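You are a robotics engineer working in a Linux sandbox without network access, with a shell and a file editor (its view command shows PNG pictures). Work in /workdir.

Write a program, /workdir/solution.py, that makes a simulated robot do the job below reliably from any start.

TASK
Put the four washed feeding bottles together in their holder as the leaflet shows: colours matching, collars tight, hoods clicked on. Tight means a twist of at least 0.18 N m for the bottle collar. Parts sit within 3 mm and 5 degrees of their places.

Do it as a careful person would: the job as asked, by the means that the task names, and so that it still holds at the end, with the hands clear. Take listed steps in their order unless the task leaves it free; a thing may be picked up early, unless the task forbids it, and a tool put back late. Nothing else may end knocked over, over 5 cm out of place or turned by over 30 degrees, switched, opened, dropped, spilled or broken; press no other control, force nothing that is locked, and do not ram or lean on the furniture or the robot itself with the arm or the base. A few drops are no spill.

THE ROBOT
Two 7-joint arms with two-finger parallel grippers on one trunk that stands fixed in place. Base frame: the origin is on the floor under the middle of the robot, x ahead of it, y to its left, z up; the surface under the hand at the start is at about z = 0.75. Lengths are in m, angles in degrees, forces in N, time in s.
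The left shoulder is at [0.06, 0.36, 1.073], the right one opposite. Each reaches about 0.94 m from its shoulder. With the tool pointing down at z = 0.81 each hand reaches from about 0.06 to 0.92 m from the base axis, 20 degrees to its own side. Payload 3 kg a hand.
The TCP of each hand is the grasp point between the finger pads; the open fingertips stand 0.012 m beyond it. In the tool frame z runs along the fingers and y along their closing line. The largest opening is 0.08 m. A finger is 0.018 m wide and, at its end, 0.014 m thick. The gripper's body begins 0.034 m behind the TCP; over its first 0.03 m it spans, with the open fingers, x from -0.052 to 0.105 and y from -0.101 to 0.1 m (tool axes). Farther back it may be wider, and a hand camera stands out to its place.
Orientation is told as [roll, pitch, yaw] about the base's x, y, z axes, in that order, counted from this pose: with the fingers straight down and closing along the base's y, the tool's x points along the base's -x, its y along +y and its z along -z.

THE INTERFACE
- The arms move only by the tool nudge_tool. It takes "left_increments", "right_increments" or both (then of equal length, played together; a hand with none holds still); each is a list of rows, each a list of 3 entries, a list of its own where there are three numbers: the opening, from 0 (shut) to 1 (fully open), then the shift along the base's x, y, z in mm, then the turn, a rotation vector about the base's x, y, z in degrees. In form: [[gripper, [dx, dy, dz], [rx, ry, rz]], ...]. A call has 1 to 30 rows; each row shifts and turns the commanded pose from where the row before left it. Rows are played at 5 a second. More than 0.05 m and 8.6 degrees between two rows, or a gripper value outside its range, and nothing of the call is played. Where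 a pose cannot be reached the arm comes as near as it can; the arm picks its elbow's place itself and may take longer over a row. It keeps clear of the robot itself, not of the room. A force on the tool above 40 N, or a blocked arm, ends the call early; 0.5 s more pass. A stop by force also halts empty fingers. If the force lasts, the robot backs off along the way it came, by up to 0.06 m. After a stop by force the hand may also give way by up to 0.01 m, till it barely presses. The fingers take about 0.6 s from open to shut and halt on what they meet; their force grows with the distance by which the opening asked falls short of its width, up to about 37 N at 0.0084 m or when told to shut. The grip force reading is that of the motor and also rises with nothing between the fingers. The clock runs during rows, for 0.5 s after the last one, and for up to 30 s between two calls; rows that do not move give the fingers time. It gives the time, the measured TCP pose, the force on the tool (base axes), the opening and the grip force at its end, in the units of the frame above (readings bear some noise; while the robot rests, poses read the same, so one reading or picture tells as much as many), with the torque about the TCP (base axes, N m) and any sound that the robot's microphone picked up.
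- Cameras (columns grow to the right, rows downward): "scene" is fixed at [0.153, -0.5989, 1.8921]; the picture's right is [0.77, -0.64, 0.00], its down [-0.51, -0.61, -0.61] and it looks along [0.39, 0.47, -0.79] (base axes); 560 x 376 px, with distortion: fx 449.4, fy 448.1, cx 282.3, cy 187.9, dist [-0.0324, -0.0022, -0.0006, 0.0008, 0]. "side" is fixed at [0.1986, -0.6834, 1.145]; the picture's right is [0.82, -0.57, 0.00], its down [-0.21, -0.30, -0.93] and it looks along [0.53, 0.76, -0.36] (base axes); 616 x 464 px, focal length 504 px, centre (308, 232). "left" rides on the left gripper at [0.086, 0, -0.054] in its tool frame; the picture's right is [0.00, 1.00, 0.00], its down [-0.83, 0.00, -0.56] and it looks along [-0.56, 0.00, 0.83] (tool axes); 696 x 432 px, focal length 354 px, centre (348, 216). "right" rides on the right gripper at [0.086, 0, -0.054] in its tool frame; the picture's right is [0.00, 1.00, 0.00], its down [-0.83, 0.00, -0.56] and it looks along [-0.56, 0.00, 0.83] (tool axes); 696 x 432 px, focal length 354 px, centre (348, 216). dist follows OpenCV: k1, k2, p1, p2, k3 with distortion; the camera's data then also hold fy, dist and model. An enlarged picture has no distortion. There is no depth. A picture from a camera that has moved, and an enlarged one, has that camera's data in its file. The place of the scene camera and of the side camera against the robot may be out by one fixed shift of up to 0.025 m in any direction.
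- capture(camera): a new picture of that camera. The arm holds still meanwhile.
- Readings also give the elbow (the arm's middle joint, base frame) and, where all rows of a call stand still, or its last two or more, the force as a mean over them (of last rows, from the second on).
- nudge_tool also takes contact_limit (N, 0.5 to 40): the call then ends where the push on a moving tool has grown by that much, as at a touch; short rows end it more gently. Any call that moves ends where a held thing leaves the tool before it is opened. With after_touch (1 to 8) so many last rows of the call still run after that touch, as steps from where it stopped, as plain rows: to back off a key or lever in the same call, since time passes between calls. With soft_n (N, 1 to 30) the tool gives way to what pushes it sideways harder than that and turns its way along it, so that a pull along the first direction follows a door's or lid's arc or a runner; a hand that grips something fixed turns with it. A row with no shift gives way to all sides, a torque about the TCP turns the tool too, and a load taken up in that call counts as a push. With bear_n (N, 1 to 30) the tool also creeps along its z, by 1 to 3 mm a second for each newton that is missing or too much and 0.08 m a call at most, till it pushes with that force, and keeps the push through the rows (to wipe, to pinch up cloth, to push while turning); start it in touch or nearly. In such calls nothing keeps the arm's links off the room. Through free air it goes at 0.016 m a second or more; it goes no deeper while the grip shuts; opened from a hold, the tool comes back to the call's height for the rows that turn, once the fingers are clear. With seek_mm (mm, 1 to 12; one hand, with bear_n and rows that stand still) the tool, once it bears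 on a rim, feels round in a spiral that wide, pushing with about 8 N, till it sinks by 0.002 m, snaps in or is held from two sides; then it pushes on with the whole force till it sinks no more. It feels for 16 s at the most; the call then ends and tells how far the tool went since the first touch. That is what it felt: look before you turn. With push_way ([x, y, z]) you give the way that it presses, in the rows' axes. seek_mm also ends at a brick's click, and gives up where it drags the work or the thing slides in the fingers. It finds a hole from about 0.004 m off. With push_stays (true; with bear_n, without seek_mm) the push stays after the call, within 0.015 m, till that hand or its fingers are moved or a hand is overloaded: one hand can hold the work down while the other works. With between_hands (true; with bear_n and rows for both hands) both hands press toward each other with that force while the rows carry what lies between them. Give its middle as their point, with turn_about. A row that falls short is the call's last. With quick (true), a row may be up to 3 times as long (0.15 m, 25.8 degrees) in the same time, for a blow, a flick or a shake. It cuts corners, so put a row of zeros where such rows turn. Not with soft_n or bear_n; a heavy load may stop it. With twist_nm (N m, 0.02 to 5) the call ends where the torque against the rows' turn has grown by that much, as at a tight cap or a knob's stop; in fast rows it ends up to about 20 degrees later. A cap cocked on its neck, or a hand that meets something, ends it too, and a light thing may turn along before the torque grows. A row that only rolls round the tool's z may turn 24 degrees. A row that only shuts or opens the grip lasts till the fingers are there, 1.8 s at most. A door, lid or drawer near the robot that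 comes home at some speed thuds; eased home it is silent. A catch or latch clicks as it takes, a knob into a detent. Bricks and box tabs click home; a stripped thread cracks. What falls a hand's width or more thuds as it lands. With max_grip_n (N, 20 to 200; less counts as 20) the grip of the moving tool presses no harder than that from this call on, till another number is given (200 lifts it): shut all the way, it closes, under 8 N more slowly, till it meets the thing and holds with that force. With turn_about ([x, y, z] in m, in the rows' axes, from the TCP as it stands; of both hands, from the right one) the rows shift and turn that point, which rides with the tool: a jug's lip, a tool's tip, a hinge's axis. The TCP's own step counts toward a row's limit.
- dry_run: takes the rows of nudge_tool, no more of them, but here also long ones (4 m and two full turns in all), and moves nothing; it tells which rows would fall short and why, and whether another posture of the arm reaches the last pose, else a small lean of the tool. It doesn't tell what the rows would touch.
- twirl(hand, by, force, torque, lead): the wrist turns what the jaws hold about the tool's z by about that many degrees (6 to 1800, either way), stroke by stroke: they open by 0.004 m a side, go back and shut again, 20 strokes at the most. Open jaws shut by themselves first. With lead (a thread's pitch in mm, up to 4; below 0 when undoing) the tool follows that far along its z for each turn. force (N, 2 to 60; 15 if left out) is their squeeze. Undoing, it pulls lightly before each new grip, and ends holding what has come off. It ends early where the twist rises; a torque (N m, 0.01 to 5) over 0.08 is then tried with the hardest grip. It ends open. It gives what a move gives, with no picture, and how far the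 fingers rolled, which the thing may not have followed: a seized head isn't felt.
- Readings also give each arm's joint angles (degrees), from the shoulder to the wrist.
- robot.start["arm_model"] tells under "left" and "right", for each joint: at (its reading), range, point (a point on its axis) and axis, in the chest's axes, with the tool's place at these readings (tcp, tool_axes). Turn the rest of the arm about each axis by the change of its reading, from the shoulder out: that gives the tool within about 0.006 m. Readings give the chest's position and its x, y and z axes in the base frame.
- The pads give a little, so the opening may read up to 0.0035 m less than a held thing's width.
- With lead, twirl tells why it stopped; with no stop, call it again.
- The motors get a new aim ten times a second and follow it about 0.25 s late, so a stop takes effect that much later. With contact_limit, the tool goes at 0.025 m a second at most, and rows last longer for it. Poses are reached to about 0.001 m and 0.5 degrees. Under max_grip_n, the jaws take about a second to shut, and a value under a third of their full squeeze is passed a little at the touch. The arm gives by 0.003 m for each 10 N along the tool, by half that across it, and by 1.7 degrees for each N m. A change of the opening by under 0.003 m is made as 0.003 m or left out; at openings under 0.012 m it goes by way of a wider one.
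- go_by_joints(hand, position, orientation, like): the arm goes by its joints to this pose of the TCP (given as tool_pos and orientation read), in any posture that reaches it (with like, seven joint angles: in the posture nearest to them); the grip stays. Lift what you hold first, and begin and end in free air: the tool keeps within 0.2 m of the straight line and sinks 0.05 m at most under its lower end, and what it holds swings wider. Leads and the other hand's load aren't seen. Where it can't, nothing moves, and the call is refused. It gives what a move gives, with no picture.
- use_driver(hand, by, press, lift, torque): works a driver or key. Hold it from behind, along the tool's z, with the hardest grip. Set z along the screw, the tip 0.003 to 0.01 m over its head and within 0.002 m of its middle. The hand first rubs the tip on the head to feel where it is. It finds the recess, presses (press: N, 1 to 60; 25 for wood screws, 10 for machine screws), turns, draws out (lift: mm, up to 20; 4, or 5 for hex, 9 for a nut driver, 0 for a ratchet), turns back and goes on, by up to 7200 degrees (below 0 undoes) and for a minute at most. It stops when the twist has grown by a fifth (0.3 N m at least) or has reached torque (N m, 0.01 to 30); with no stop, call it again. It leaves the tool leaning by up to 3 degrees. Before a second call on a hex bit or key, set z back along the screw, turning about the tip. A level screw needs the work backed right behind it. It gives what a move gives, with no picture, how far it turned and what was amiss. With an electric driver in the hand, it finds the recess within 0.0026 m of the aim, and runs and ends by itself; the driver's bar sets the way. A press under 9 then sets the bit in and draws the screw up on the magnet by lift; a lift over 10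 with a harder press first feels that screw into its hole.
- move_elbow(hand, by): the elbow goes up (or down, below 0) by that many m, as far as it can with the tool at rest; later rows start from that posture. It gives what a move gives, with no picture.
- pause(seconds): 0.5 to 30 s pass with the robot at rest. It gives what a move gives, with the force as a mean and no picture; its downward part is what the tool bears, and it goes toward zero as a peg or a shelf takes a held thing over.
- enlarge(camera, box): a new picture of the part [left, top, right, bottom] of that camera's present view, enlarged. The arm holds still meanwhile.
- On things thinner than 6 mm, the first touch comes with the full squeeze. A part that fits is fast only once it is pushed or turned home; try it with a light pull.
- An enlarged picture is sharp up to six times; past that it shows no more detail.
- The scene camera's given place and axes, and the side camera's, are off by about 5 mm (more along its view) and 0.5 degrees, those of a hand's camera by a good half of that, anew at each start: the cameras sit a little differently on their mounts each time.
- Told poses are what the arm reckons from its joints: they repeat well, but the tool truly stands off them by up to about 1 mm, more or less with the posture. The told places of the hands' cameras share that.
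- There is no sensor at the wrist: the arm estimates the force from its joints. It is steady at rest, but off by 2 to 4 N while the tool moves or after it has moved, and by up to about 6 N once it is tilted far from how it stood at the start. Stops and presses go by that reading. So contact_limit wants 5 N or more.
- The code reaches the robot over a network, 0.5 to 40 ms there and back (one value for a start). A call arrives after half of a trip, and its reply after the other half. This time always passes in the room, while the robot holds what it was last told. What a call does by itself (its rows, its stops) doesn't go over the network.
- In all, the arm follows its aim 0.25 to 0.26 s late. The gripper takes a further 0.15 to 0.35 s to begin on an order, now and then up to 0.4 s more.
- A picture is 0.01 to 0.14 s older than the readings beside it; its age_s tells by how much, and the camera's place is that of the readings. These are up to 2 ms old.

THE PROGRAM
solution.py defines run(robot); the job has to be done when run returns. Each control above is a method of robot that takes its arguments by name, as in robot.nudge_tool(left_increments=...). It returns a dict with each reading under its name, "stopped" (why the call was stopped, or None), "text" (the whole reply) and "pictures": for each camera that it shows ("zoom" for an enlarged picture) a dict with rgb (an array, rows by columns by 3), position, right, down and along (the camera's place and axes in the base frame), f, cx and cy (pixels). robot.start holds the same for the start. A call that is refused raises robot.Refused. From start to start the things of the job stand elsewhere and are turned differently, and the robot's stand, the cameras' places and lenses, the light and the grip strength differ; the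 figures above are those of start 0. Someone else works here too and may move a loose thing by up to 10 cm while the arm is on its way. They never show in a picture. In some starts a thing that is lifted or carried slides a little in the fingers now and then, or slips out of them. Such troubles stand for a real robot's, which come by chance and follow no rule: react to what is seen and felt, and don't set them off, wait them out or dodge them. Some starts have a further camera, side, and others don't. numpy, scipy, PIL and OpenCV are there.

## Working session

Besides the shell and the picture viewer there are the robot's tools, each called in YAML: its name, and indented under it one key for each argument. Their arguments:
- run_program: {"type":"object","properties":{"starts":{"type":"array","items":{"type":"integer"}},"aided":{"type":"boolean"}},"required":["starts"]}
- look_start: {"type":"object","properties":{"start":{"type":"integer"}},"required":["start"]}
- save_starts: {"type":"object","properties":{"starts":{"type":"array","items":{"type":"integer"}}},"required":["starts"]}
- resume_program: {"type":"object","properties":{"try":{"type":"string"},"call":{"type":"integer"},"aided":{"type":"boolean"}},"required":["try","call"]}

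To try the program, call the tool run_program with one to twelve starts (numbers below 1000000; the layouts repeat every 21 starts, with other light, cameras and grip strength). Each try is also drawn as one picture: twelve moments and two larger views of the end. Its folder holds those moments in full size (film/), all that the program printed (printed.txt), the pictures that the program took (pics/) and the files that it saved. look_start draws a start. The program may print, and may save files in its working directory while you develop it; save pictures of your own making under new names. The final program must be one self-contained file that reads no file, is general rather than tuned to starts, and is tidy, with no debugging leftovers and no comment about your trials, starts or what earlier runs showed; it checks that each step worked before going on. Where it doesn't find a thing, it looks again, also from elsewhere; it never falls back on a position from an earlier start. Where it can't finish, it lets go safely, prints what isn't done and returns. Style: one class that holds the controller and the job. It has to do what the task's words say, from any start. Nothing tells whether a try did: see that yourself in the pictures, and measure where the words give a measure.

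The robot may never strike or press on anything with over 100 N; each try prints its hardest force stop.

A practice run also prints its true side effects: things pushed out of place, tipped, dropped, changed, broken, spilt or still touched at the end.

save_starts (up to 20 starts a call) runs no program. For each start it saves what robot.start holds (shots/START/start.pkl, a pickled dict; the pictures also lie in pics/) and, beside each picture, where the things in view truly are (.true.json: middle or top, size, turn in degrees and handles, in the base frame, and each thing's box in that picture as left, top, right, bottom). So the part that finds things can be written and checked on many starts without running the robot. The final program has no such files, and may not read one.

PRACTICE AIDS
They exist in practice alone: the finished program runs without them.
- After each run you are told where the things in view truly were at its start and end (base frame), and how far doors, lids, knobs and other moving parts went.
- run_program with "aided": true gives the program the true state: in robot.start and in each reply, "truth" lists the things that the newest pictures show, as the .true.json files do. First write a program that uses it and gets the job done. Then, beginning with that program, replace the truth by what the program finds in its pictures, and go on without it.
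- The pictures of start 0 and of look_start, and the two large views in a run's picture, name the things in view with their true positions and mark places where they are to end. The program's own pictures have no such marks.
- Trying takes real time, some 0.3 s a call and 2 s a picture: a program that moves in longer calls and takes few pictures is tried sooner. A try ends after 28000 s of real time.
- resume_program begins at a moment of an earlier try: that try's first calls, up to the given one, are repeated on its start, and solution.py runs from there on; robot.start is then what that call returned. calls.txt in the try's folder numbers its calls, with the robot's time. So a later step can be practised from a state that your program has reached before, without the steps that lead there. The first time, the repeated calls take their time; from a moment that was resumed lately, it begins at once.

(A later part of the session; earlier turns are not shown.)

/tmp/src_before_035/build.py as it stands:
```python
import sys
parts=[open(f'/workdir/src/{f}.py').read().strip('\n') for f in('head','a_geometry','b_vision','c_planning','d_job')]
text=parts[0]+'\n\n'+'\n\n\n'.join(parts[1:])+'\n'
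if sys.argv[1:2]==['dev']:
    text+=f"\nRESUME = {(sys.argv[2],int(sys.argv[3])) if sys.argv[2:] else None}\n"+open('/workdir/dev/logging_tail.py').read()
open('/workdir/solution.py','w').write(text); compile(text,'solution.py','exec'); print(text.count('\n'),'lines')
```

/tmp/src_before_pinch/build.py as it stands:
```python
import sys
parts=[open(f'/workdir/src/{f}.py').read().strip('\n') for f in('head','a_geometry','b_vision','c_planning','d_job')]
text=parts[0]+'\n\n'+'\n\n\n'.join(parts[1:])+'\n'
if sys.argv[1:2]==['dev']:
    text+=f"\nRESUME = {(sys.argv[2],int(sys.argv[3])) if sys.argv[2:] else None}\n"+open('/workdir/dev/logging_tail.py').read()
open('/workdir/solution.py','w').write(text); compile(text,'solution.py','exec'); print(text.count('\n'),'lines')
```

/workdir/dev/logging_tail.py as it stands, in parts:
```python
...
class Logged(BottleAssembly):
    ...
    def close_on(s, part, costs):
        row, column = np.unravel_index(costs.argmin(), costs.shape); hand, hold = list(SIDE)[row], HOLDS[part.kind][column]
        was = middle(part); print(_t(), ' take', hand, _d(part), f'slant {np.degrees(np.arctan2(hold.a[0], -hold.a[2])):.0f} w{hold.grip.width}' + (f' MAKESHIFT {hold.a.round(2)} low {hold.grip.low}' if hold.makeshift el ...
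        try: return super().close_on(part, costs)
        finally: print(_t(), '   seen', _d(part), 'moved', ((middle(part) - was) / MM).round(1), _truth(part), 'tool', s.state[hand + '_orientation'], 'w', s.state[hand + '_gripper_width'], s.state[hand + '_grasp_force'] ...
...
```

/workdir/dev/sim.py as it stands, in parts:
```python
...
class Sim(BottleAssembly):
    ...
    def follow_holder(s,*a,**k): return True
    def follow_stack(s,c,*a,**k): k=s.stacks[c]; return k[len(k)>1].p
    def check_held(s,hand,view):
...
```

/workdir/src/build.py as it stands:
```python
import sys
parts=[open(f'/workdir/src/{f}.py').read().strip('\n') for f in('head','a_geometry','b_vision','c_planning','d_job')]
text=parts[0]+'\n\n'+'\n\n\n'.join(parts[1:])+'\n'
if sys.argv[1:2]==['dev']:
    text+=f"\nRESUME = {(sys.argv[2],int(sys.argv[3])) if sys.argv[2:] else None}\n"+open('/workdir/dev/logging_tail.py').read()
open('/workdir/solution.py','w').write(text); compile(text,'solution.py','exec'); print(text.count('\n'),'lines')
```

```bash
cd /workdir && cat src/a_geometry.py && sed -n 1,330p src/b_vision.py
```

```text
MM = 1e-3
UP = np.array([0., 0., 1.])
DOWNWARD = np.diag([-1., 1., -1.])          # tool axes with the fingers down and no yaw
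SIDE = {'left': 1, 'right': -1}
OTHER = {'left': 'right', 'right': 'left'}
BENDS = 27, 14                              # degrees that an elbow keeps from straight: as a rule, and if need be


def unit(v):
    v = np.asarray(v, float)
    return v / (np.linalg.norm(v, axis=-1, keepdims=True) + 1e-12)


def turn(rotvec):
    return Rotation.from_rotvec(rotvec).as_matrix()


def rotvec(R):
    return Rotation.from_matrix(R).as_rotvec()


def least_turn(a, b):
    """The smallest rotation that takes the direction a to b."""
    return turn(unit(np.cross(a, b) + 1e-9 * across(a)[0]) * np.arccos(np.clip(a @ b, -1, 1)))


def angle_between(R, Q):
    return np.degrees(np.linalg.norm(rotvec(R @ Q.swapaxes(-1, -2)), axis=-1))


def across(a):
    """Two unit vectors square to a and to each other."""
    e = unit(np.cross(a, [0, 1, 0] if abs(a[1]) < .9 else [1, 0, 0]))
    return np.array([e, np.cross(a, e)])


def heading(angle):
    return np.stack([np.cos(angle), np.sin(angle), 0 * angle], -1)


def tilt_of(a):
    return np.degrees(np.arccos(np.clip(a[..., 2], -1, 1)))


def tool_axes(yaw, pitch=0.):
    """The tool pitched about its closing line, then yawed (degrees)."""
    angles = np.stack(np.broadcast_arrays(pitch, yaw), -1)
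    return Rotation.from_euler('yz', angles, degrees=True).as_matrix() @ DOWNWARD


def make_arm(start, hand):
    model = start['arm_model'][hand]
    axes, origin = np.array(start['chest axes']), np.array(start['chest position'])
    return Record(side=SIDE[hand], rest=np.radians(model['at']), limits=np.radians(model['range']), bend=BENDS[0],
                  axis=unit(np.array(model['axis']) @ axes), point=np.array(model['point']) @ axes + origin,
                  tcp=np.array(model['tcp']) @ axes + origin, R=turn(rotvec((np.array(model['tool_axes']) @ axes).T)))


def forward(arm, q):
    """Tool poses, joint places and joint axes for rows of joint angles."""
    R, t, places, axes = np.tile(np.eye(3), (len(q), 1, 1)), np.zeros((len(q), 3)), [], []
    for axis, point, angle in zip(arm.axis, arm.point, (q - arm.rest).T):
        places.append(R @ point + t)
        axes.append(R @ axis)
        R = R @ turn(angle[:, None] * axis)
        t = places[-1] - R @ point
    return R @ arm.tcp + t, R @ arm.R, np.stack(places, 1), np.stack(axes, 1)


def bearing(arm, p):
    return np.arctan2(p[..., 1] - arm.point[0, 1], p[..., 0] - arm.point[0, 0])


def lean_and_yaw(arm, p, R):
    """Split a tool pose into a lean from the vertical and a yaw that the wrist can take without wrapping round."""
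    z = R[..., 2]
    lean = unit(np.cross(-UP, z)) * np.arccos(np.clip(-z[..., 2:], -1, 1))
    x = (turn(-lean) @ R)[..., 0]
    middle = bearing(arm, p) + arm.side * arm.limits[6].mean()
    return lean, middle + (np.arctan2(-x[..., 1], -x[..., 0]) - middle + np.pi) % (2 * np.pi) - np.pi


def inverse(arm, p, R, seed=None):
    """Joint angles for rows of tool poses, and whether they are reached well inside the limits.
    The seed is the posture to keep near, its first angle counted from the tool's bearing."""
    q = np.tile(np.radians([0., 25, 0, 100, 0, 55, 0]) if seed is None else seed, (len(p), 1))
    q[:, 0] -= arm.side * bearing(arm, p)
    if seed is None:
        q[:, 6] = arm.side * (lean_and_yaw(arm, p, R)[1] - bearing(arm, p))
    low, high = (arm.limits + np.radians([[8, -8]] * 3 + [[arm.bend, -8]] + [[8, -8]] * 2 + [[14, -14]])).T
    ease = np.array([1, 1, .3, 1, 1, 1, 1])
    for _ in range(30):
        t, now, places, axes = forward(arm, q)
        miss = np.c_[p - t, .2 * rotvec(R @ now.swapaxes(1, 2))]
        J = np.concatenate([np.cross(axes, t[:, None] - places), .2 * axes], 2) * ease[:, None]
        step = ease * (J @ np.linalg.solve(J.swapaxes(1, 2) @ J + 1e-4 * np.eye(6), miss[..., None]))[..., 0]
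        q = np.clip(q + step / np.maximum(1, np.abs(step).max(1, keepdims=True) / .3), low, high)
    return q, np.linalg.norm(miss, axis=1) < .5 * MM


def forearm_balls(arm, q):
    """The wrist and the forearm, which bulges to one side of it, as balls: rows of centres, and the radii."""
    _, _, places, axes = forward(arm, q)
    centres = [places[:, 5] + aside * axes[:, 5] + back * arm.side * axes[:, 4]
               for aside, back in ((0, 0), (.08, 0), (.085, .09), (.02, .2), (0, .29))]
    return np.stack([places[:, 6], *centres], 1), np.array([.05, .058, .055, .035, .062, .065])


def stretch(arm, p, R):
    """The least distance that the wrist can have from the shoulder at these tool poses."""
    way, z = p - .207 * R[..., 2] - arm.point[1], R[..., 2]
    return np.hypot(np.sum(way * z, -1), np.linalg.norm(np.cross(way, z), axis=-1) - .088)


def glide(arm, start, end, count):
    """Tool poses that lead from start to end, the wrist turning the way that it can and keeping off the shoulder."""
    (lean0, yaw0), (lean1, yaw1) = lean_and_yaw(arm, *start), lean_and_yaw(arm, *end)
    s, way = np.linspace(0, 1, count)[:, None], end[0] - start[0]
    p, R = start[0] + s * way, turn(lean0 + s * (lean1 - lean0)) @ turn((yaw0 + s * (yaw1 - yaw0)) * UP) @ DOWNWARD
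    far = stretch(arm, p, R)
    bow = np.maximum(min(far[0], far[-1], .33) - far, 0) * min(10 * np.linalg.norm(way[:2]), 1.3)
    return p + bow[:, None] * heading(bearing(arm, p)), R
TABLE, MAT, PLATE = .750, .758, .760        # heights of the table top, the mats and the holder's plate
BLOCK_TOP, BLOCK_PITCH = .826, .08          # height and spacing of the drying blocks
RING_PITCH = .0782                          # spacing of the holder's rings
LEAFLET = .416, .31, np.radians(60)         # its width, length and lean
COLOURS = ('pink', 'blue', 'yellow', 'green')
TINTS = {'tube': 'white', 'teat': 'amber'}  # the parts that fit any bottle
CAMERA = np.array([.086, 0, -.054])         # the hand camera's place and line of sight in the tool frame
SIGHT = np.array([-.563, 0, .826])

# Every part is round: its section as (radius, height) in mm, and the tilts at which it may be found.
SECTIONS = {
    'ring': [(26, 0), (29.2, 0), (29.3, 24), (26, 24)],
    'bottle': [(0, 0), (23, 0), (24.9, 2.5), (24.9, 87.2), (23.9, 89.4), (18.5, 96), (18.5, 112), (14.8, 112), (14.8, 96),
               (22.9, 86), (22.9, 2), (0, 2)],
    'tube': [(0, 0), (4, 0), (4, 60), (12, 60), (14.5, 66), (17.5, 66), (17.5, 69), (7.5, 69), (7.5, 80.6), (6, 82), (0, 82)],
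    'teat': [(0, 0), (18, 0), (18, 2.9), (12.5, 2.9), (12.5, 16.2), (11.6, 18), (5.8, 24.2), (5.3, 26), (5.7, 33),
             (4.7, 35.2), (2.3, 36.8), (0, 37.5)],
    'collar': [(0, 0), (24.6, 0), (24.6, 13), (21.6, 13), (21.6, 18.7), (20.6, 20), (13, 20), (13, 1), (0, 1)],
    'hood': [(22.5, 0), (24.3, 0), (24.3, 27), (16.3, 44.8), (13.2, 46.7), (0, 46.7), (0, 45), (15, 44), (22.5, 27)],
}
TILTS = {'bottle': [0, 20, 45, 65, 90, 180], 'tube': [0, 78], 'teat': [0, 22, 112], 'collar': [0, 15, 90, 180],
         'hood': [0, 15, 90, 115, 180]}
LYING = {'bottle': 90, 'tube': 78, 'teat': 112, 'collar': 90, 'hood': 90}
FLOORS = {('ring', 0): [PLATE], ('tube', 0): [TABLE, MAT, MAT + 8 * MM], ('tube', 78): [TABLE, MAT]}

# Edges of a finger pad that the hand camera sees: both ends in mm from the pad's middle, and the way outward.
PAD_EDGES = [((9, 2, 9.1), (9, 8, 9.1), (0, 0, 1)), ((9, 9.25, -4), (9, 9.25, 7), (0, 1, 0)),
             ((-8.8, 3, -5.7), (-8.8, 7.5, -5.7), (-1, 0, 0)), ((-7, 8.4, -5.7), (6, 8.4, -5.7), (0, 1, 0))]

# For each colour: its range of hue, its least saturation, and the mix of L, a, b and chroma that is higher
# on such a part than around it.
PALETTE = {'pink': (310, 376, .15, (0, 1, -.3, 0)), 'blue': (200, 275, .13, (0, 0, -1, 0)),
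           'green': (68, 160, .17, (0, -1, 0, 0)), 'yellow': (35, 62, .4, (0, -.3, 1, 0)),
           'amber': (27, 46, .38, (0, .5, 1, 0)), 'white': (0, 0, .25, (.45, 0, 0, -.3))}


def make_shape(section):
    corners = np.array(section, float) * MM
    sides = np.roll(corners, -1, 0) - corners
    solid = np.zeros((int(corners[:, 1].max() * 1e4) + 21, int(corners[:, 0].max() * 1e4) + 11), np.uint8)
    cv2.fillPoly(solid, [np.round(corners * 1e4 + [0, 10]).astype(np.int32)], 1)
    body = np.zeros((600, 300), np.uint8)
    cv2.fillPoly(body, [np.round(corners / MM + [0, 200]).astype(np.int32)], 1)
    body = np.maximum.accumulate(body[:, ::-1], 1)[:, ::-1]
    gap = cv2.distanceTransform(1 - body, cv2.DIST_L2, 5) - cv2.distanceTransform(body.copy(), cv2.DIST_L2, 5)
    return Record(corners=corners, sides=sides, normals=unit(np.c_[sides[:, 1], -sides[:, 0]]), gap=gap * MM,
                  solid=cv2.erode(solid, np.ones((5, 5), np.uint8)) > 0, radius=corners[:, 0].max(),
                  height=corners[:, 1].max(), probes={})


SHAPES = {kind: make_shape(section) for kind, section in SECTIONS.items()}


def make_part(kind, colour, base, axis=UP):
    return Record(kind=kind, colour=colour, p=np.array(base, float), a=unit(axis), squash=np.eye(3), quality=0.)


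def make_box(centre, axes, half):
    points = centre + lattice(-np.array(half), half, 7) @ axes
    return Record(kind='box', p=np.array(centre), axes=axes, half=np.array(half), points=points)


def lattice(low, high, count=2):
    """Evenly spaced points that fill a box; by default its corners."""
    return np.array(np.meshgrid(*np.linspace(low, high, count).T)).reshape(3, -1).T


def without(things, parts):
    return [thing for thing in things if all(thing is not part for part in parts)]


def middle(part):
    return part.p + part.a * SHAPES[part.kind].height / 2


def depth_below(kind, a):
    """How far a part with this axis reaches down from its base point."""
    r, z = SHAPES[kind].corners.T
    return np.max(r * np.hypot(a[..., :1], a[..., 1:2]) - z * a[..., 2:], axis=-1)


def gap_to(part, points):
    """Distance of points from the surface of a part or box, below zero inside it."""
    d = points - part.p
    if part.kind == 'box':
        beyond = np.abs(d @ part.axes.T) - part.half
        return np.linalg.norm(np.maximum(beyond, 0), axis=-1) + np.minimum(beyond.max(-1), 0)
    z = d @ part.a
    r = np.sqrt(np.maximum(np.einsum('...i,...i', d, d) - z * z, 0))
    return SHAPES[part.kind].gap[np.clip(z / MM + 200.5, 0, 599).astype(int), np.minimum(r / MM + .5, 299).astype(int)]


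def pierces(shape, points, ways, steps):
    """Whether rays in a part's own frame pass through its material."""
    Q = points[:, None] + ways[:, None] * steps[..., None]
    r = np.minimum(np.hypot(Q[..., 0], Q[..., 1]) * 1e4, shape.solid.shape[1] - 1).astype(int)
    return shape.solid[np.clip(Q[..., 2] * 1e4 + 10, 0, shape.solid.shape[0] - 1).astype(int), r].any(1)


def contour(shape, out, up, spacing):
    """The edges of a shape seen from (out, 0, up): points, tangents, normals, and which lie on its silhouette."""
    rows = []
    for (r, z), side, before, after in zip(shape.corners, shape.sides, np.roll(shape.normals, 1, 0), shape.normals):
        count = int(2 * np.pi * r / spacing)
        angle = (np.arange(count) + .5) * 2 * np.pi / max(count, 1)
        lit0, lit1 = (n[0] * (out * np.cos(angle) - r) + n[1] * (up - z) > 0 for n in (before, after))
        rim = (lit0 != lit1) & (before[0] * after[1] > before[1] * after[0])
        keep = rim | (lit0 & lit1 & (before @ after < .8))
        rows.append(np.broadcast_arrays(r, z, angle[keep], *unit(before + after), 0, rim[keep]))
        grazing = (after[0] * r - after[1] * (up - z)) / (after[0] * out + 1e-12)
        if after[0] > .05 and abs(grazing) < 1:
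            count = round(np.linalg.norm(side) / spacing)
            s = (np.arange(count) + .5) / max(count, 1)
            rows += [np.broadcast_arrays(r + s * side[0], z + s * side[1], sign * np.arccos(grazing), *after, 1, 1)
                     for sign in (1, -1)]
    r, z, angle, nr, nz, straight, rim = np.hstack(rows)
    c, s = np.cos(angle), np.sin(angle)
    P, N = np.c_[r * c, r * s, z], np.c_[nr * c, nr * s, nz]
    T = np.where(straight[:, None] > 0, np.c_[-nz * c, -nz * s, nr], np.c_[-s, c, 0 * c])
    ways = unit([out, 0, up] - P)
    steps = np.r_[np.arange(.8, 6, .7), np.arange(6, 30, 1.5), np.arange(30, 1e3 * shape.height + 25, 3)] * MM
    seen = ~pierces(shape, P, ways, steps)
    P, T, N, ways = P[seen], T[seen], N[seen], ways[seen]
    outward = unit(np.cross(T, ways))
    return P, outward * np.sign(np.sum(outward * N, 1))[:, None], T, (rim[seen] > 0) & ~pierces(shape, P, -ways, steps)


def facing(a, to_eye):
    """Axes of a part with z along a and x toward the eye, as rows."""
    x = unit(to_eye - np.sum(to_eye * a, -1, keepdims=True) * a + 1e-9)
    return np.stack([x, np.cross(a, x), a], -2)


def outline(part, eye, spacing):
    """The part's edges as seen from the eye, in the base frame."""
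    axes = facing(part.a, eye - part.p)
    out, _, up = axes @ (eye - part.p)
    P, N, T, silhouette = contour(SHAPES[part.kind], out, up, spacing)
    return part.p + P @ axes @ part.squash, N @ axes, T @ axes, silhouette


def hidden(points, eye, parts):
    """Which points lie behind one of the parts or boxes."""
    behind, ways, far = np.zeros(len(points), bool), unit(eye - points), np.linalg.norm(eye - points, axis=1)
    for part in parts:
        if part.kind == 'box':
            ends = [(k * part.half - (points - part.p) @ part.axes.T) / (ways @ part.axes.T + 1e-9) for k in (-1, 1)]
            behind |= np.maximum(np.min(ends, 0).max(1), MM) < np.minimum(np.max(ends, 0).min(1), far)
            continue
        shape, to_part = SHAPES[part.kind], middle(part) - points
        along, size = np.sum(to_part * ways, 1), np.hypot(shape.radius, shape.height / 2)
        near = (np.linalg.norm(to_part - along[:, None] * ways, axis=1) < size) & (along > -size) & (along < far + size)
        if near.any():
            axes = np.vstack([across(part.a), part.a]).T
            steps = np.clip(along[near, None] + np.arange(-size, size, 1.5 * MM), 1.5 * MM, far[near, None])
            behind[near] |= pierces(shape, (points[near] - part.p) @ axes, ways[near] @ axes, steps)
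    return behind


def make_view(picture, lens, tool, opening):
    """A picture of a hand camera, with the colour balance and mounting error in lens, taken at this tool pose."""
    rgb = picture['rgb']
    if picture.get('dist') is not None:
        K = np.array([[picture['f'], 0, picture['cx']], [0, picture.get('fy', picture['f']), picture['cy']], [0, 0, 1]])
        rgb = cv2.undistort(rgb, K, np.array(picture['dist']), None, K + np.diag([0, K[0, 0] - K[1, 1], 0]))
    view = Record(rgb=rgb, lens=lens, tool=tool, opening=opening, f=picture['f'], told=np.array(picture['position']),
                  centre=np.array([picture['cx'], picture['cy']]) - .5,
                  told_axes=turn(rotvec(np.array([picture['right'], picture['down'], picture['along']]))))
    develop(view)
    return view


def develop(view):
    """Work out what follows from a view's picture and lens."""
    rgb = cv2.GaussianBlur(view.rgb.astype(np.float32) / 255 * view.lens.gain.astype(np.float32), (0, 0), .8).clip(0, 1)
    view.lab, view.hsv, view.tint = cv2.cvtColor(rgb, cv2.COLOR_RGB2Lab), cv2.cvtColor(rgb, cv2.COLOR_RGB2HSV), [None]
    aim(view)
    view.clear = np.zeros(rgb.shape[:2], np.uint8)
    view.clear[3:-3, 3:-3] = 1
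    for sign in (1, -1):
        pad = lattice([-11, -.5, -11], [11, 15.5, 14])
        for finger in (pad, np.vstack([lattice([-11, 8, -9], [11, 16, -8]), lattice([-12, 8, -34], [12, 29, -27])])):
            points = (finger * MM + [0, view.opening / 2, 0]) * [1, sign, 1]
            blot(view.clear, view, view.tool[0] + points @ view.tool[1].T)


def aim(view):
    view.eye = view.told + view.lens.shift @ view.told_axes
    view.axes = turn(-view.lens.twist) @ view.told_axes


def project(view, points):
    Q = (points - view.eye) @ view.axes.T
    return Q[..., :2] / np.maximum(Q[..., 2:], .01) * view.f + view.centre


def blot(mask, view, points):
    ahead = points[(points - view.eye) @ view.axes[2] > .02]
    if len(ahead):
        cv2.fillConvexPoly(mask, cv2.convexHull(np.round(project(view, ahead)).astype(np.int32)), 0)


def sample(image, pixels, smooth=cv2.INTER_NEAREST):
    """The image's values at these pixels, zero outside it."""
    flat = pixels.reshape(-1, 2).astype(np.float32)
    padded = np.vstack([flat, np.zeros((-len(flat) % 1024 + 1024, 2), np.float32)]).reshape(-1, 1024, 2)
    values = cv2.remap(image, padded, None, smooth).reshape(-1, *image.shape[2:])
    return values[:len(flat)].reshape(pixels.shape[:-1] + image.shape[2:])


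def colour_map(view, colour):
    """For each pixel: the colour's strength, and whether its hue and saturation fit."""
    if view.tint[0] != colour:
        low, high, least, mix = PALETTE[colour]
        hue, saturation, _ = cv2.split(view.hsv)
        strength = np.dstack([view.lab, np.hypot(view.lab[..., 1], view.lab[..., 2])]) @ np.float32(mix)
        fits = ((hue - low) % 360 < high - low) & (saturation > least) if high else saturation < least
        view.tint = colour, np.dstack([strength, fits.astype(np.float32)])
    return view.tint[1]


def unexplained(view, parts):
    """Mask of the pixels that show neither the fingers nor one of the parts or boxes."""
    mask = view.clear.copy()
    angle = np.linspace(0, 2 * np.pi, 16, endpoint=False)
    for part in parts:
        if part.kind == 'box':
            blot(mask, view, part.points)
            continue
        circle = np.c_[np.cos(angle), np.sin(angle)] @ across(part.a)
        rims = [part.p + z * part.a + r * circle for r, z in SHAPES[part.kind].corners]
        for first, second in zip(rims, rims[1:]):
            blot(mask, view, np.vstack([first, second]))
    return mask


def probes(shape, elevation, distance):
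    """Pairs of points just inside and outside a shape's silhouette, counted from its middle."""
    if (elevation, distance) not in shape.probes:
        angle, far = np.radians(elevation * 8 + 4), .1 * 1.5 ** distance
        P, N, _, silhouette = contour(shape, far * np.sin(angle), far * np.cos(angle) + shape.height / 2, 2 * MM)
        pick = np.flatnonzero(silhouette)
        pick = pick[np.linspace(0, len(pick) - 1, 48).astype(int)]
        P = P[pick] - UP * shape.height / 2
        shape.probes[elevation, distance] = np.float32(np.vstack([P - 2 * MM * N[pick], P + 2 * MM * N[pick]]))
    return shape.probes[elevation, distance]


def match(kind, colour, views, masks, middles, axes):
    """For rows of poses: how well a silhouette of that colour shows there, from 0 to 1."""
    total, seen = np.zeros(len(middles)), np.full(len(middles), .25)
    for view, mask in zip(views, masks):
        image = np.dstack([colour_map(view, colour), mask.astype(np.float32)])
        to_eye = view.eye - middles
        far = np.linalg.norm(to_eye, axis=1)
        pixels = project(view, middles)
        inside = np.all(np.abs(pixels - view.centre) < view.centre + 10, 1)
        elevation = np.minimum(np.degrees(np.arccos(np.clip(np.sum(to_eye * axes, 1) / far, -1, 1))) // 8, 21)
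        group = np.where(inside, elevation * 10 + np.round(np.log(far / .1) / np.log(1.5)).clip(0, 5), -1).astype(int)
        for key in np.unique(group[inside]):
            rows = group == key
            Q = probes(SHAPES[kind], *divmod(key, 10)) @ np.float32(facing(axes[rows], to_eye[rows]) @ view.axes.T)
            Q -= np.float32(to_eye[rows] @ view.axes.T)[:, None]
            inner, outer = np.split(sample(image, Q[..., :2] / Q[..., 2:] * view.f + np.float32(view.centre)), 2, 1)
            visible = inner[..., 2] * outer[..., 2]
            total[rows] += np.mean(visible * inner[..., 1] * np.clip((inner[..., 0] - outer[..., 0]) / 10, 0, 1), 1)
            seen[rows] += np.mean(visible, 1)
    return total / seen


def grid(centre, reach, step):
    x, y = (np.arange(-r, r + step / 2, step) for r in np.broadcast_to(reach, 2))
    return np.stack(np.meshgrid(x + centre[0], y + centre[1], indexing='ij'), -1)


def at_height(xy, z):
    return np.concatenate([xy, np.full(xy.shape[:-1] + (1,), z)], -1)


def mosaic(views, masks, images, points):
    """The mean over the views of what their images show at these points, and how many views see each."""
    total = count = 0
    for view, mask, image in zip(views, masks, images):
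        values = sample(np.dstack([image * mask, mask]).astype(np.float32), project(view, points))
        total, count = total + values[..., 0], count + values[..., 1]
    return total / np.maximum(count, 1), count


def standing_out(view, colour):
    """Where a patch of the colour, no bigger than a part, stands out from what lies around it."""
    strength, fits = cv2.split(colour_map(view, colour))
    size = int(view.f * (.045 if colour in ('white', 'amber') else .075) / max(view.eye[2] - MAT, .1))
    return fits * (cv2.morphologyEx(strength, cv2.MORPH_TOPHAT, np.ones((size, size), np.uint8)) > 7)


def climb(kind, colour, views, masks, centre, axis):
    """The part that matches best near a pose, with its score."""
    random, half = np.random.default_rng(0), SHAPES[kind].height / 2
    for size in (4, 3, 2, 1.5, 1):
        steps = random.normal(size=(120, 6)) * size * (random.random((120, 6)) < .6)
        steps[0] = 0
        steps[:, 2] *= len(views) > 1
        middles = centre + steps[:, :3] * MM
        axes = unit(axis + steps[:, 3:] * (kind != 'ring') * MM / max(half, .02))
        scores = match(kind, colour, views, masks, middles, axes)
        centre, axis = middles[scores.argmax()], axes[scores.argmax()]
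    part = make_part(kind, colour, centre - axis * half, axis)
    part.score = scores.max()
    return part


def search(kind, colour, views, masks, centre, reach, tilts=(0,), count=1, known=()):
    """For each tilt, the likeliest parts of this kind and colour that rest on the table within reach of the centre."""
    shape, xy, found = SHAPES[kind], grid(centre, reach, 3 * MM), []
    patches = [standing_out(view, colour) for view in views]
    for tilt in tilts:
        turns = max(1, round(np.sin(np.radians(tilt)) * (12 + shape.height * 300)))
        ways = unit(heading(np.arange(turns) * 2 * np.pi / turns) * np.sin(np.radians(tilt)) + UP * np.cos(np.radians(tilt)))
        for floor in FLOORS.get((kind, tilt), [TABLE + 4 * MM]):
            points = at_height(xy, floor + depth_below(kind, ways[0]) + ways[0, 2] * shape.height / 2)
            thick = UP * 27 * MM * (kind == 'tube' and not tilt)
            share, seen = mosaic(views, masks, patches, points + thick)
            width = 3 if kind == 'tube' and tilt else 17 if kind in ('ring', 'collar') else int(shape.radius / 3e-3)
            share = cv2.blur(share * (seen > 0), (width, width))
            for other in known:
                share[gap_to(other, points) < .3 * shape.radius * (kind != 'tube')] = 0
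            cells = points[share > max(.08, np.sort(share, None)[-min(share.size, 1200 if tilt else 4000)])]
            middles, axes = np.repeat(cells, turns, 0), np.tile(ways, (len(cells), 1))
            scores = match(kind, colour, views, masks, middles, axes)
            for _ in range(count):
```

```bash
cd /workdir && sed -i 's/hold\.makeshift/hold.risk/g' dev/sim.py dev/logging_tail.py && python3 src/build.py dev && sed -n 331,640p src/b_vision.py; (./py dev/sim.py 6 9 0 4 > /tmp/sim_a.txt 2>&1 &) ; ./py dev/sim.py 12 13 5 8 > /tmp/sim_b.txt 2>&1; sleep 20
```

```text
< truncated: earlier output is in /tmp/bash_jobs.1000/0d2f8ba4fc3f/stdout >
 - corners
        edges = (corners + np.linspace(.04, .8, 10)[:, None, None, None] * sides)[:, :, [0, 1, 3]]
        inward = unit(np.roll(sides, -1, 1))[:, [0, 1, 3]] * (3 * MM + span[0] / 14)
        for view in views:
            image = np.dstack([colour_map(view, 'white'), view.clear.astype(np.float32)])
            inner, outer = (sample(image, project(view, edges + k * inward)) for k in (1, -1))
            paper = inner[..., 1] * np.clip((inner[..., 0] - outer[..., 0]) / 12, 0, 1)
            scores += np.sum(inner[..., 2] * outer[..., 2] * (paper - .3), (0, 2))
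        best, span = places[scores.argmax()], span / 3
    corners = leaflet_corners(*best)
    axes = unit([corners[1] - corners[0], corners[3] - corners[0]])
    axes = np.vstack([axes, np.cross(*axes)])
    return make_box(corners.mean(0) - .06 * axes[2], axes, (LEAFLET[0] / 2, LEAFLET[1] / 2, .06))


def find_holes(views, masks, centre, reach):
    """Places that may be drying blocks, told by the dark hole in the grey top of each."""
    holes = []
    for view in views:
        size = 1 + 2 * int(view.f * 7 * MM / (view.eye[2] - BLOCK_TOP))
        top = cv2.morphologyEx(view.lab[..., 0], cv2.MORPH_CLOSE, np.ones((size, size), np.uint8))
        holes.append((view.lab[..., 0] < .55 * top) & (top > 15))
    xy = grid(centre, reach, MM * 1.5)
    share, seen = mosaic(views, masks, holes, at_height(xy, BLOCK_TOP))
    score, found = (cv2.blur(share, (4, 4)) - cv2.blur(share, (13, 13))) * (seen > 1.5), []
    while score.max() > .4:
        found.append(xy.reshape(-1, 2)[score.argmax()])
        score[np.linalg.norm(xy - found[-1], axis=2) < .02] = 0
    return found


def row_of_blocks(places):
    """The drying blocks as boxes: the row of four that meets most of these places, or all such rows."""
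    rows, places = [], at_height(np.reshape(places, (-1, 2)), (MAT + BLOCK_TOP) / 2)
    for first, second in permutations(places, 2):
        way, steps = unit(second - first), np.linalg.norm(second - first) / BLOCK_PITCH
        if steps > .5 and abs(steps - round(steps)) < .06:
            for lead in range(4 - round(steps)):
                row = first + np.outer(np.arange(4) - lead, way) * BLOCK_PITCH
                rows.append((np.sum(np.linalg.norm(row[:, None] - places, axis=2).min(1) < 6 * MM), row, way))
    blocks, most = [], max([row[0] for row in rows], default=0)
    for count, row, way in rows:
        for place in row:
            if count == most and all(gap_to(block, place) > 0 for block in blocks):
                blocks.append(make_box(place, np.array([way, np.cross(UP, way), UP]), (.012, .012, BLOCK_TOP - place[2])))
    return blocks


def map_floor(views, masks, centre):
    """A map of the table that tells bare wood from mats and whatever else is not."""
    wood = [(np.abs(view.hsv[..., 0] - 35) < 13) & (view.hsv[..., 1] > .17) for view in views]
    xy = grid(centre, (.4, .75), 2 * MM)
    share, seen = mosaic(views, [cv2.erode(mask, np.ones((7, 7))) for mask in masks], wood, at_height(xy, TABLE + 4 * MM))
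    nearest = ndimage.distance_transform_edt(seen < .5, return_distances=False, return_indices=True)
    bare = ndimage.binary_opening(share[tuple(nearest)] > .5, iterations=2)
    patches = ndimage.label(ndimage.binary_opening(~bare, iterations=4))[0]
    covered = ndimage.binary_dilation((patches > 0) & (np.bincount(patches.ravel())[patches] > 2500))
    return Record(xy=xy, bare=bare & (seen > .5), height=np.where(covered, MAT, TABLE))


def floor_under(floor, points):
    cells = np.clip((points[..., :2] - floor.xy[0, 0]) / (2 * MM) + .5, 0, np.array(floor.height.shape) - 1).astype(int)
    return floor.height[cells[..., 0], cells[..., 1]]


def holder_base(rings):
    """The plate under the rings, as a box."""
    row = unit((rings[0].p - rings[-1].p) * [1, 1, 0])
    centre = at_height(np.mean([ring.p[:2] for ring in rings], 0), TABLE + 5 * MM)
    return make_box(centre, np.array([np.cross(row, UP), row, UP]), (.04, .153, .005))
Still running in the background as job /tmp/bash_jobs.1000/0d2f8ba4fc3f (pid 10630).
```

```bash
cd /workdir && cat /tmp/sim_a.txt /tmp/sim_b.txt
```

```text
L6 left 12 robot 575s calls 294 cpu 203 | L:bl 0°c2.2 ROOM [ 10. -10.] -4 
  bottle | L:ye 0°c1.0 >ye 0°c1.0 | L:pi 0°c1.2 >pi 0°c1.1 | L:gr 0°c1.3 >gr 0°c1.5 | L:bl 15°c1.5 >bl 15°c1.2 
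  tube | L:wh J 0°c1.4 >bl 0°c1.4 | L:wh(77) 23°c2.3 >pi 60°c4.5 | L:wh(78) J 29°c7.0 >ye 60°c3.8 | L:wh(73)* 17°c9.2 RELAY(0.41,-0.11) 12°c7.6 | R:wh(78) 34°c2.5 >gr 45°c3.5 
  teat | R:am 1°c1.4 >bl 0°c1.4 | R:am 1°c1.5 >pi 0°c1.5 | R:am 15°c1.7 >ye 15°c1.6 | R:am 16°c1.9 >gr 15°c1.5 
  collar | R:bl 4°c1.1 >bl !!! the teat does not show on the blue bottle RELAY(0.48,-0.03) 15°c1.4 J | R:pi 11°c1.2 >pi !!! the teat does not show on the pink bottle RELAY(0.50,-0.11) 0°c1.3 J | L:bl 0°c1.2 >bl !!! the teat does not show on the blue bottle GAVE UP
  NOTES []
L9 left 12 robot 586s calls 307 cpu 274 | L:bl 0°c2.2 ROOM [  0. -20.] -0 
  bottle | L:pi 0°c1.0 >pi 0°c1.1 | L:bl 0°c1.1 >bl 0°c1.1 | L:ye 15°c1.2 >ye 15°c1.3 | L:gr 15°c1.2 >gr 15°c2.2 
  tube | L:wh(78) J 34°c2.2 >bl 45°c3.5 | L:wh 0°c3.6 >pi 0°c1.5 | L:wh(78)* 17°c7.6 RELAY(0.55,-0.09) 12°c6.3 | L:wh(78) 33°c2.1 >ye 45°c3.5 | L:wh(78)* J 23°c10.4 RELAY(0.59,0.08) 17°c3.4 | R:wh(78) J 18°c1.7 >gr 60°c4.4 
  teat | R:am J 1°c1.4 >gr 0°c1.4 | R:am 1°c1.4 >ye 0°c1.5 | R:am 0°c1.5 >bl 0°c1.6 | R:am 9°c1.7 >pi 30°c2.0 
  collar | R:gr 0°c1.2 >gr !!! the teat does not show on the green bottle RELAY(0.53,-0.05) 0°c1.2 J | R:gr 0°c1.2 >gr !!! the teat does not show on the green bottle RELAY(0.53,-0.05) 0°c1.2 | R:gr 0°c1.2 >gr !!! the teat does not show on the green bottle GAVE UP
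  NOTES [('ring/blue', 'near', 'left', 'hand', 'ring', -2)]
L12 left 12 robot 540s calls 283 cpu 202 
  bottle | L:pi 0°c1.0 >pi 0°c1.0 | L:gr 0°c1.0 >gr 0°c1.0 | L:ye 0°c1.1 >ye 0°c1.0 | L:bl 0°c1.2 >bl 0°c1.0 
  tube | L:wh(71) 27°c1.9 >pi 45°c3.4 | L:wh(78) 33°c2.3 >bl 45°c3.5 | L:wh(78) 32°c4.0 >ye 60°c3.9 | L:wh(78)* 17°c11.8 RELAY(0.50,0.03) 12°c6.8 | L:wh(78) 33°c2.2 >gr 45°c3.4 
  teat | R:am J 2°c1.5 >gr 0°c1.4 | R:am 0°c1.5 >ye 0°c1.5 | R:am 0°c1.4 >bl 0°c1.8 | L:am 1°c1.9 >pi 0°c1.4 
  collar | R:ye J 0°c1.2 >ye !!! the teat does not show on the yellow bottle RELAY(0.49,0.07) 0°c1.2 J | R:ye 0°c1.2 >ye !!! the teat does not show on the yellow bottle RELAY(0.49,0.07) 0°c1.2 | R:ye 0°c1.2 >ye !!! the teat does not show on the yellow bottle GAVE UP
  NOTES []
L13 left 12 robot 574s calls 298 cpu 190 | L:bl 0°c2.2 ROOM [  0. -10.] 8 
  bottle | L:ye 0°c1.0 >ye 0°c1.1 | L:pi 0°c1.1 >pi 0°c1.1 | L:bl 0°c1.3 >bl 0°c1.1 | L:gr 0°c1.2 >gr 0°c1.6 
  tube | L:wh 0°c1.4 >bl 0°c1.5 | L:wh(78) J 28°c5.4 >ye 60°c4.4 | L:wh(78) 16°c2.0 >pi 75°c7.9 | L:wh(78)* J 1°c6.4 RELAY(0.45,-0.10) 2°c3.2 | L:wh(78) J 33°c2.2 >gr 45°c3.9 
  teat | R:am J 0°c1.5 >bl 0°c1.5 | R:am 0°c1.5 >ye 0°c1.5 | R:am 15°c1.7 >pi 15°c1.8 | R:am J 31°c2.1 >gr 30°c2.0 
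  collar | R:gr 0°c1.3 >gr !!! the teat does not show on the green bottle RELAY(0.50,-0.02) 0°c1.2 J | R:gr 0°c1.2 >gr !!! the teat does not show on the green bottle RELAY(0.50,-0.02) 0°c1.2 | R:gr 0°c1.2 >gr !!! the teat does not show on the green bottle GAVE UP
  NOTES []
```

```bash
cd /workdir && pkill -f dev/sim.py; sed -i 's/def follow_stack(s,c,\*a,\*\*k): k=s.stacks\[c\]; return/def follow_stack(s,c,*a,**k): k=s.stacks[c]; k[-1].quality=.8; return/' dev/sim.py && cat /tmp/sim_a.txt /tmp/sim_b.txt | grep -E "^L|tube" | tail -8; python3 src/build.py dev; ls dev/SURVEY_ONLY* dev/SHORT* dev/RESURVEY* 2>&1
```

```text
L6 left 12 robot 575s calls 294 cpu 203 | L:bl 0°c2.2 ROOM [ 10. -10.] -4 
  tube | L:wh J 0°c1.4 >bl 0°c1.4 | L:wh(77) 23°c2.3 >pi 60°c4.5 | L:wh(78) J 29°c7.0 >ye 60°c3.8 | L:wh(73)* 17°c9.2 RELAY(0.41,-0.11) 12°c7.6 | R:wh(78) 34°c2.5 >gr 45°c3.5 
L9 left 12 robot 586s calls 307 cpu 274 | L:bl 0°c2.2 ROOM [  0. -20.] -0 
  tube | L:wh(78) J 34°c2.2 >bl 45°c3.5 | L:wh 0°c3.6 >pi 0°c1.5 | L:wh(78)* 17°c7.6 RELAY(0.55,-0.09) 12°c6.3 | L:wh(78) 33°c2.1 >ye 45°c3.5 | L:wh(78)* J 23°c10.4 RELAY(0.59,0.08) 17°c3.4 | R:wh(78) J 18°c1.7 >gr 60°c4.4 
L12 left 12 robot 540s calls 283 cpu 202 
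  tube | L:wh(71) 27°c1.9 >pi 45°c3.4 | L:wh(78) 33°c2.3 >bl 45°c3.5 | L:wh(78) 32°c4.0 >ye 60°c3.9 | L:wh(78)* 17°c11.8 RELAY(0.50,0.03) 12°c6.8 | L:wh(78) 33°c2.2 >gr 45°c3.4 
L13 left 12 robot 574s calls 298 cpu 190 | L:bl 0°c2.2 ROOM [  0. -10.] 8 
  tube | L:wh 0°c1.4 >bl 0°c1.5 | L:wh(78) J 28°c5.4 >ye 60°c4.4 | L:wh(78) 16°c2.0 >pi 75°c7.9 | L:wh(78)* J 1°c6.4 RELAY(0.45,-0.10) 2°c3.2 | L:wh(78) J 33°c2.2 >gr 45°c3.9 
2024 lines
ls: cannot access 'dev/SHORT*': No such file or directory
ls: cannot access 'dev/RESURVEY*': No such file or directory
dev/SURVEY_ONLY.off
```

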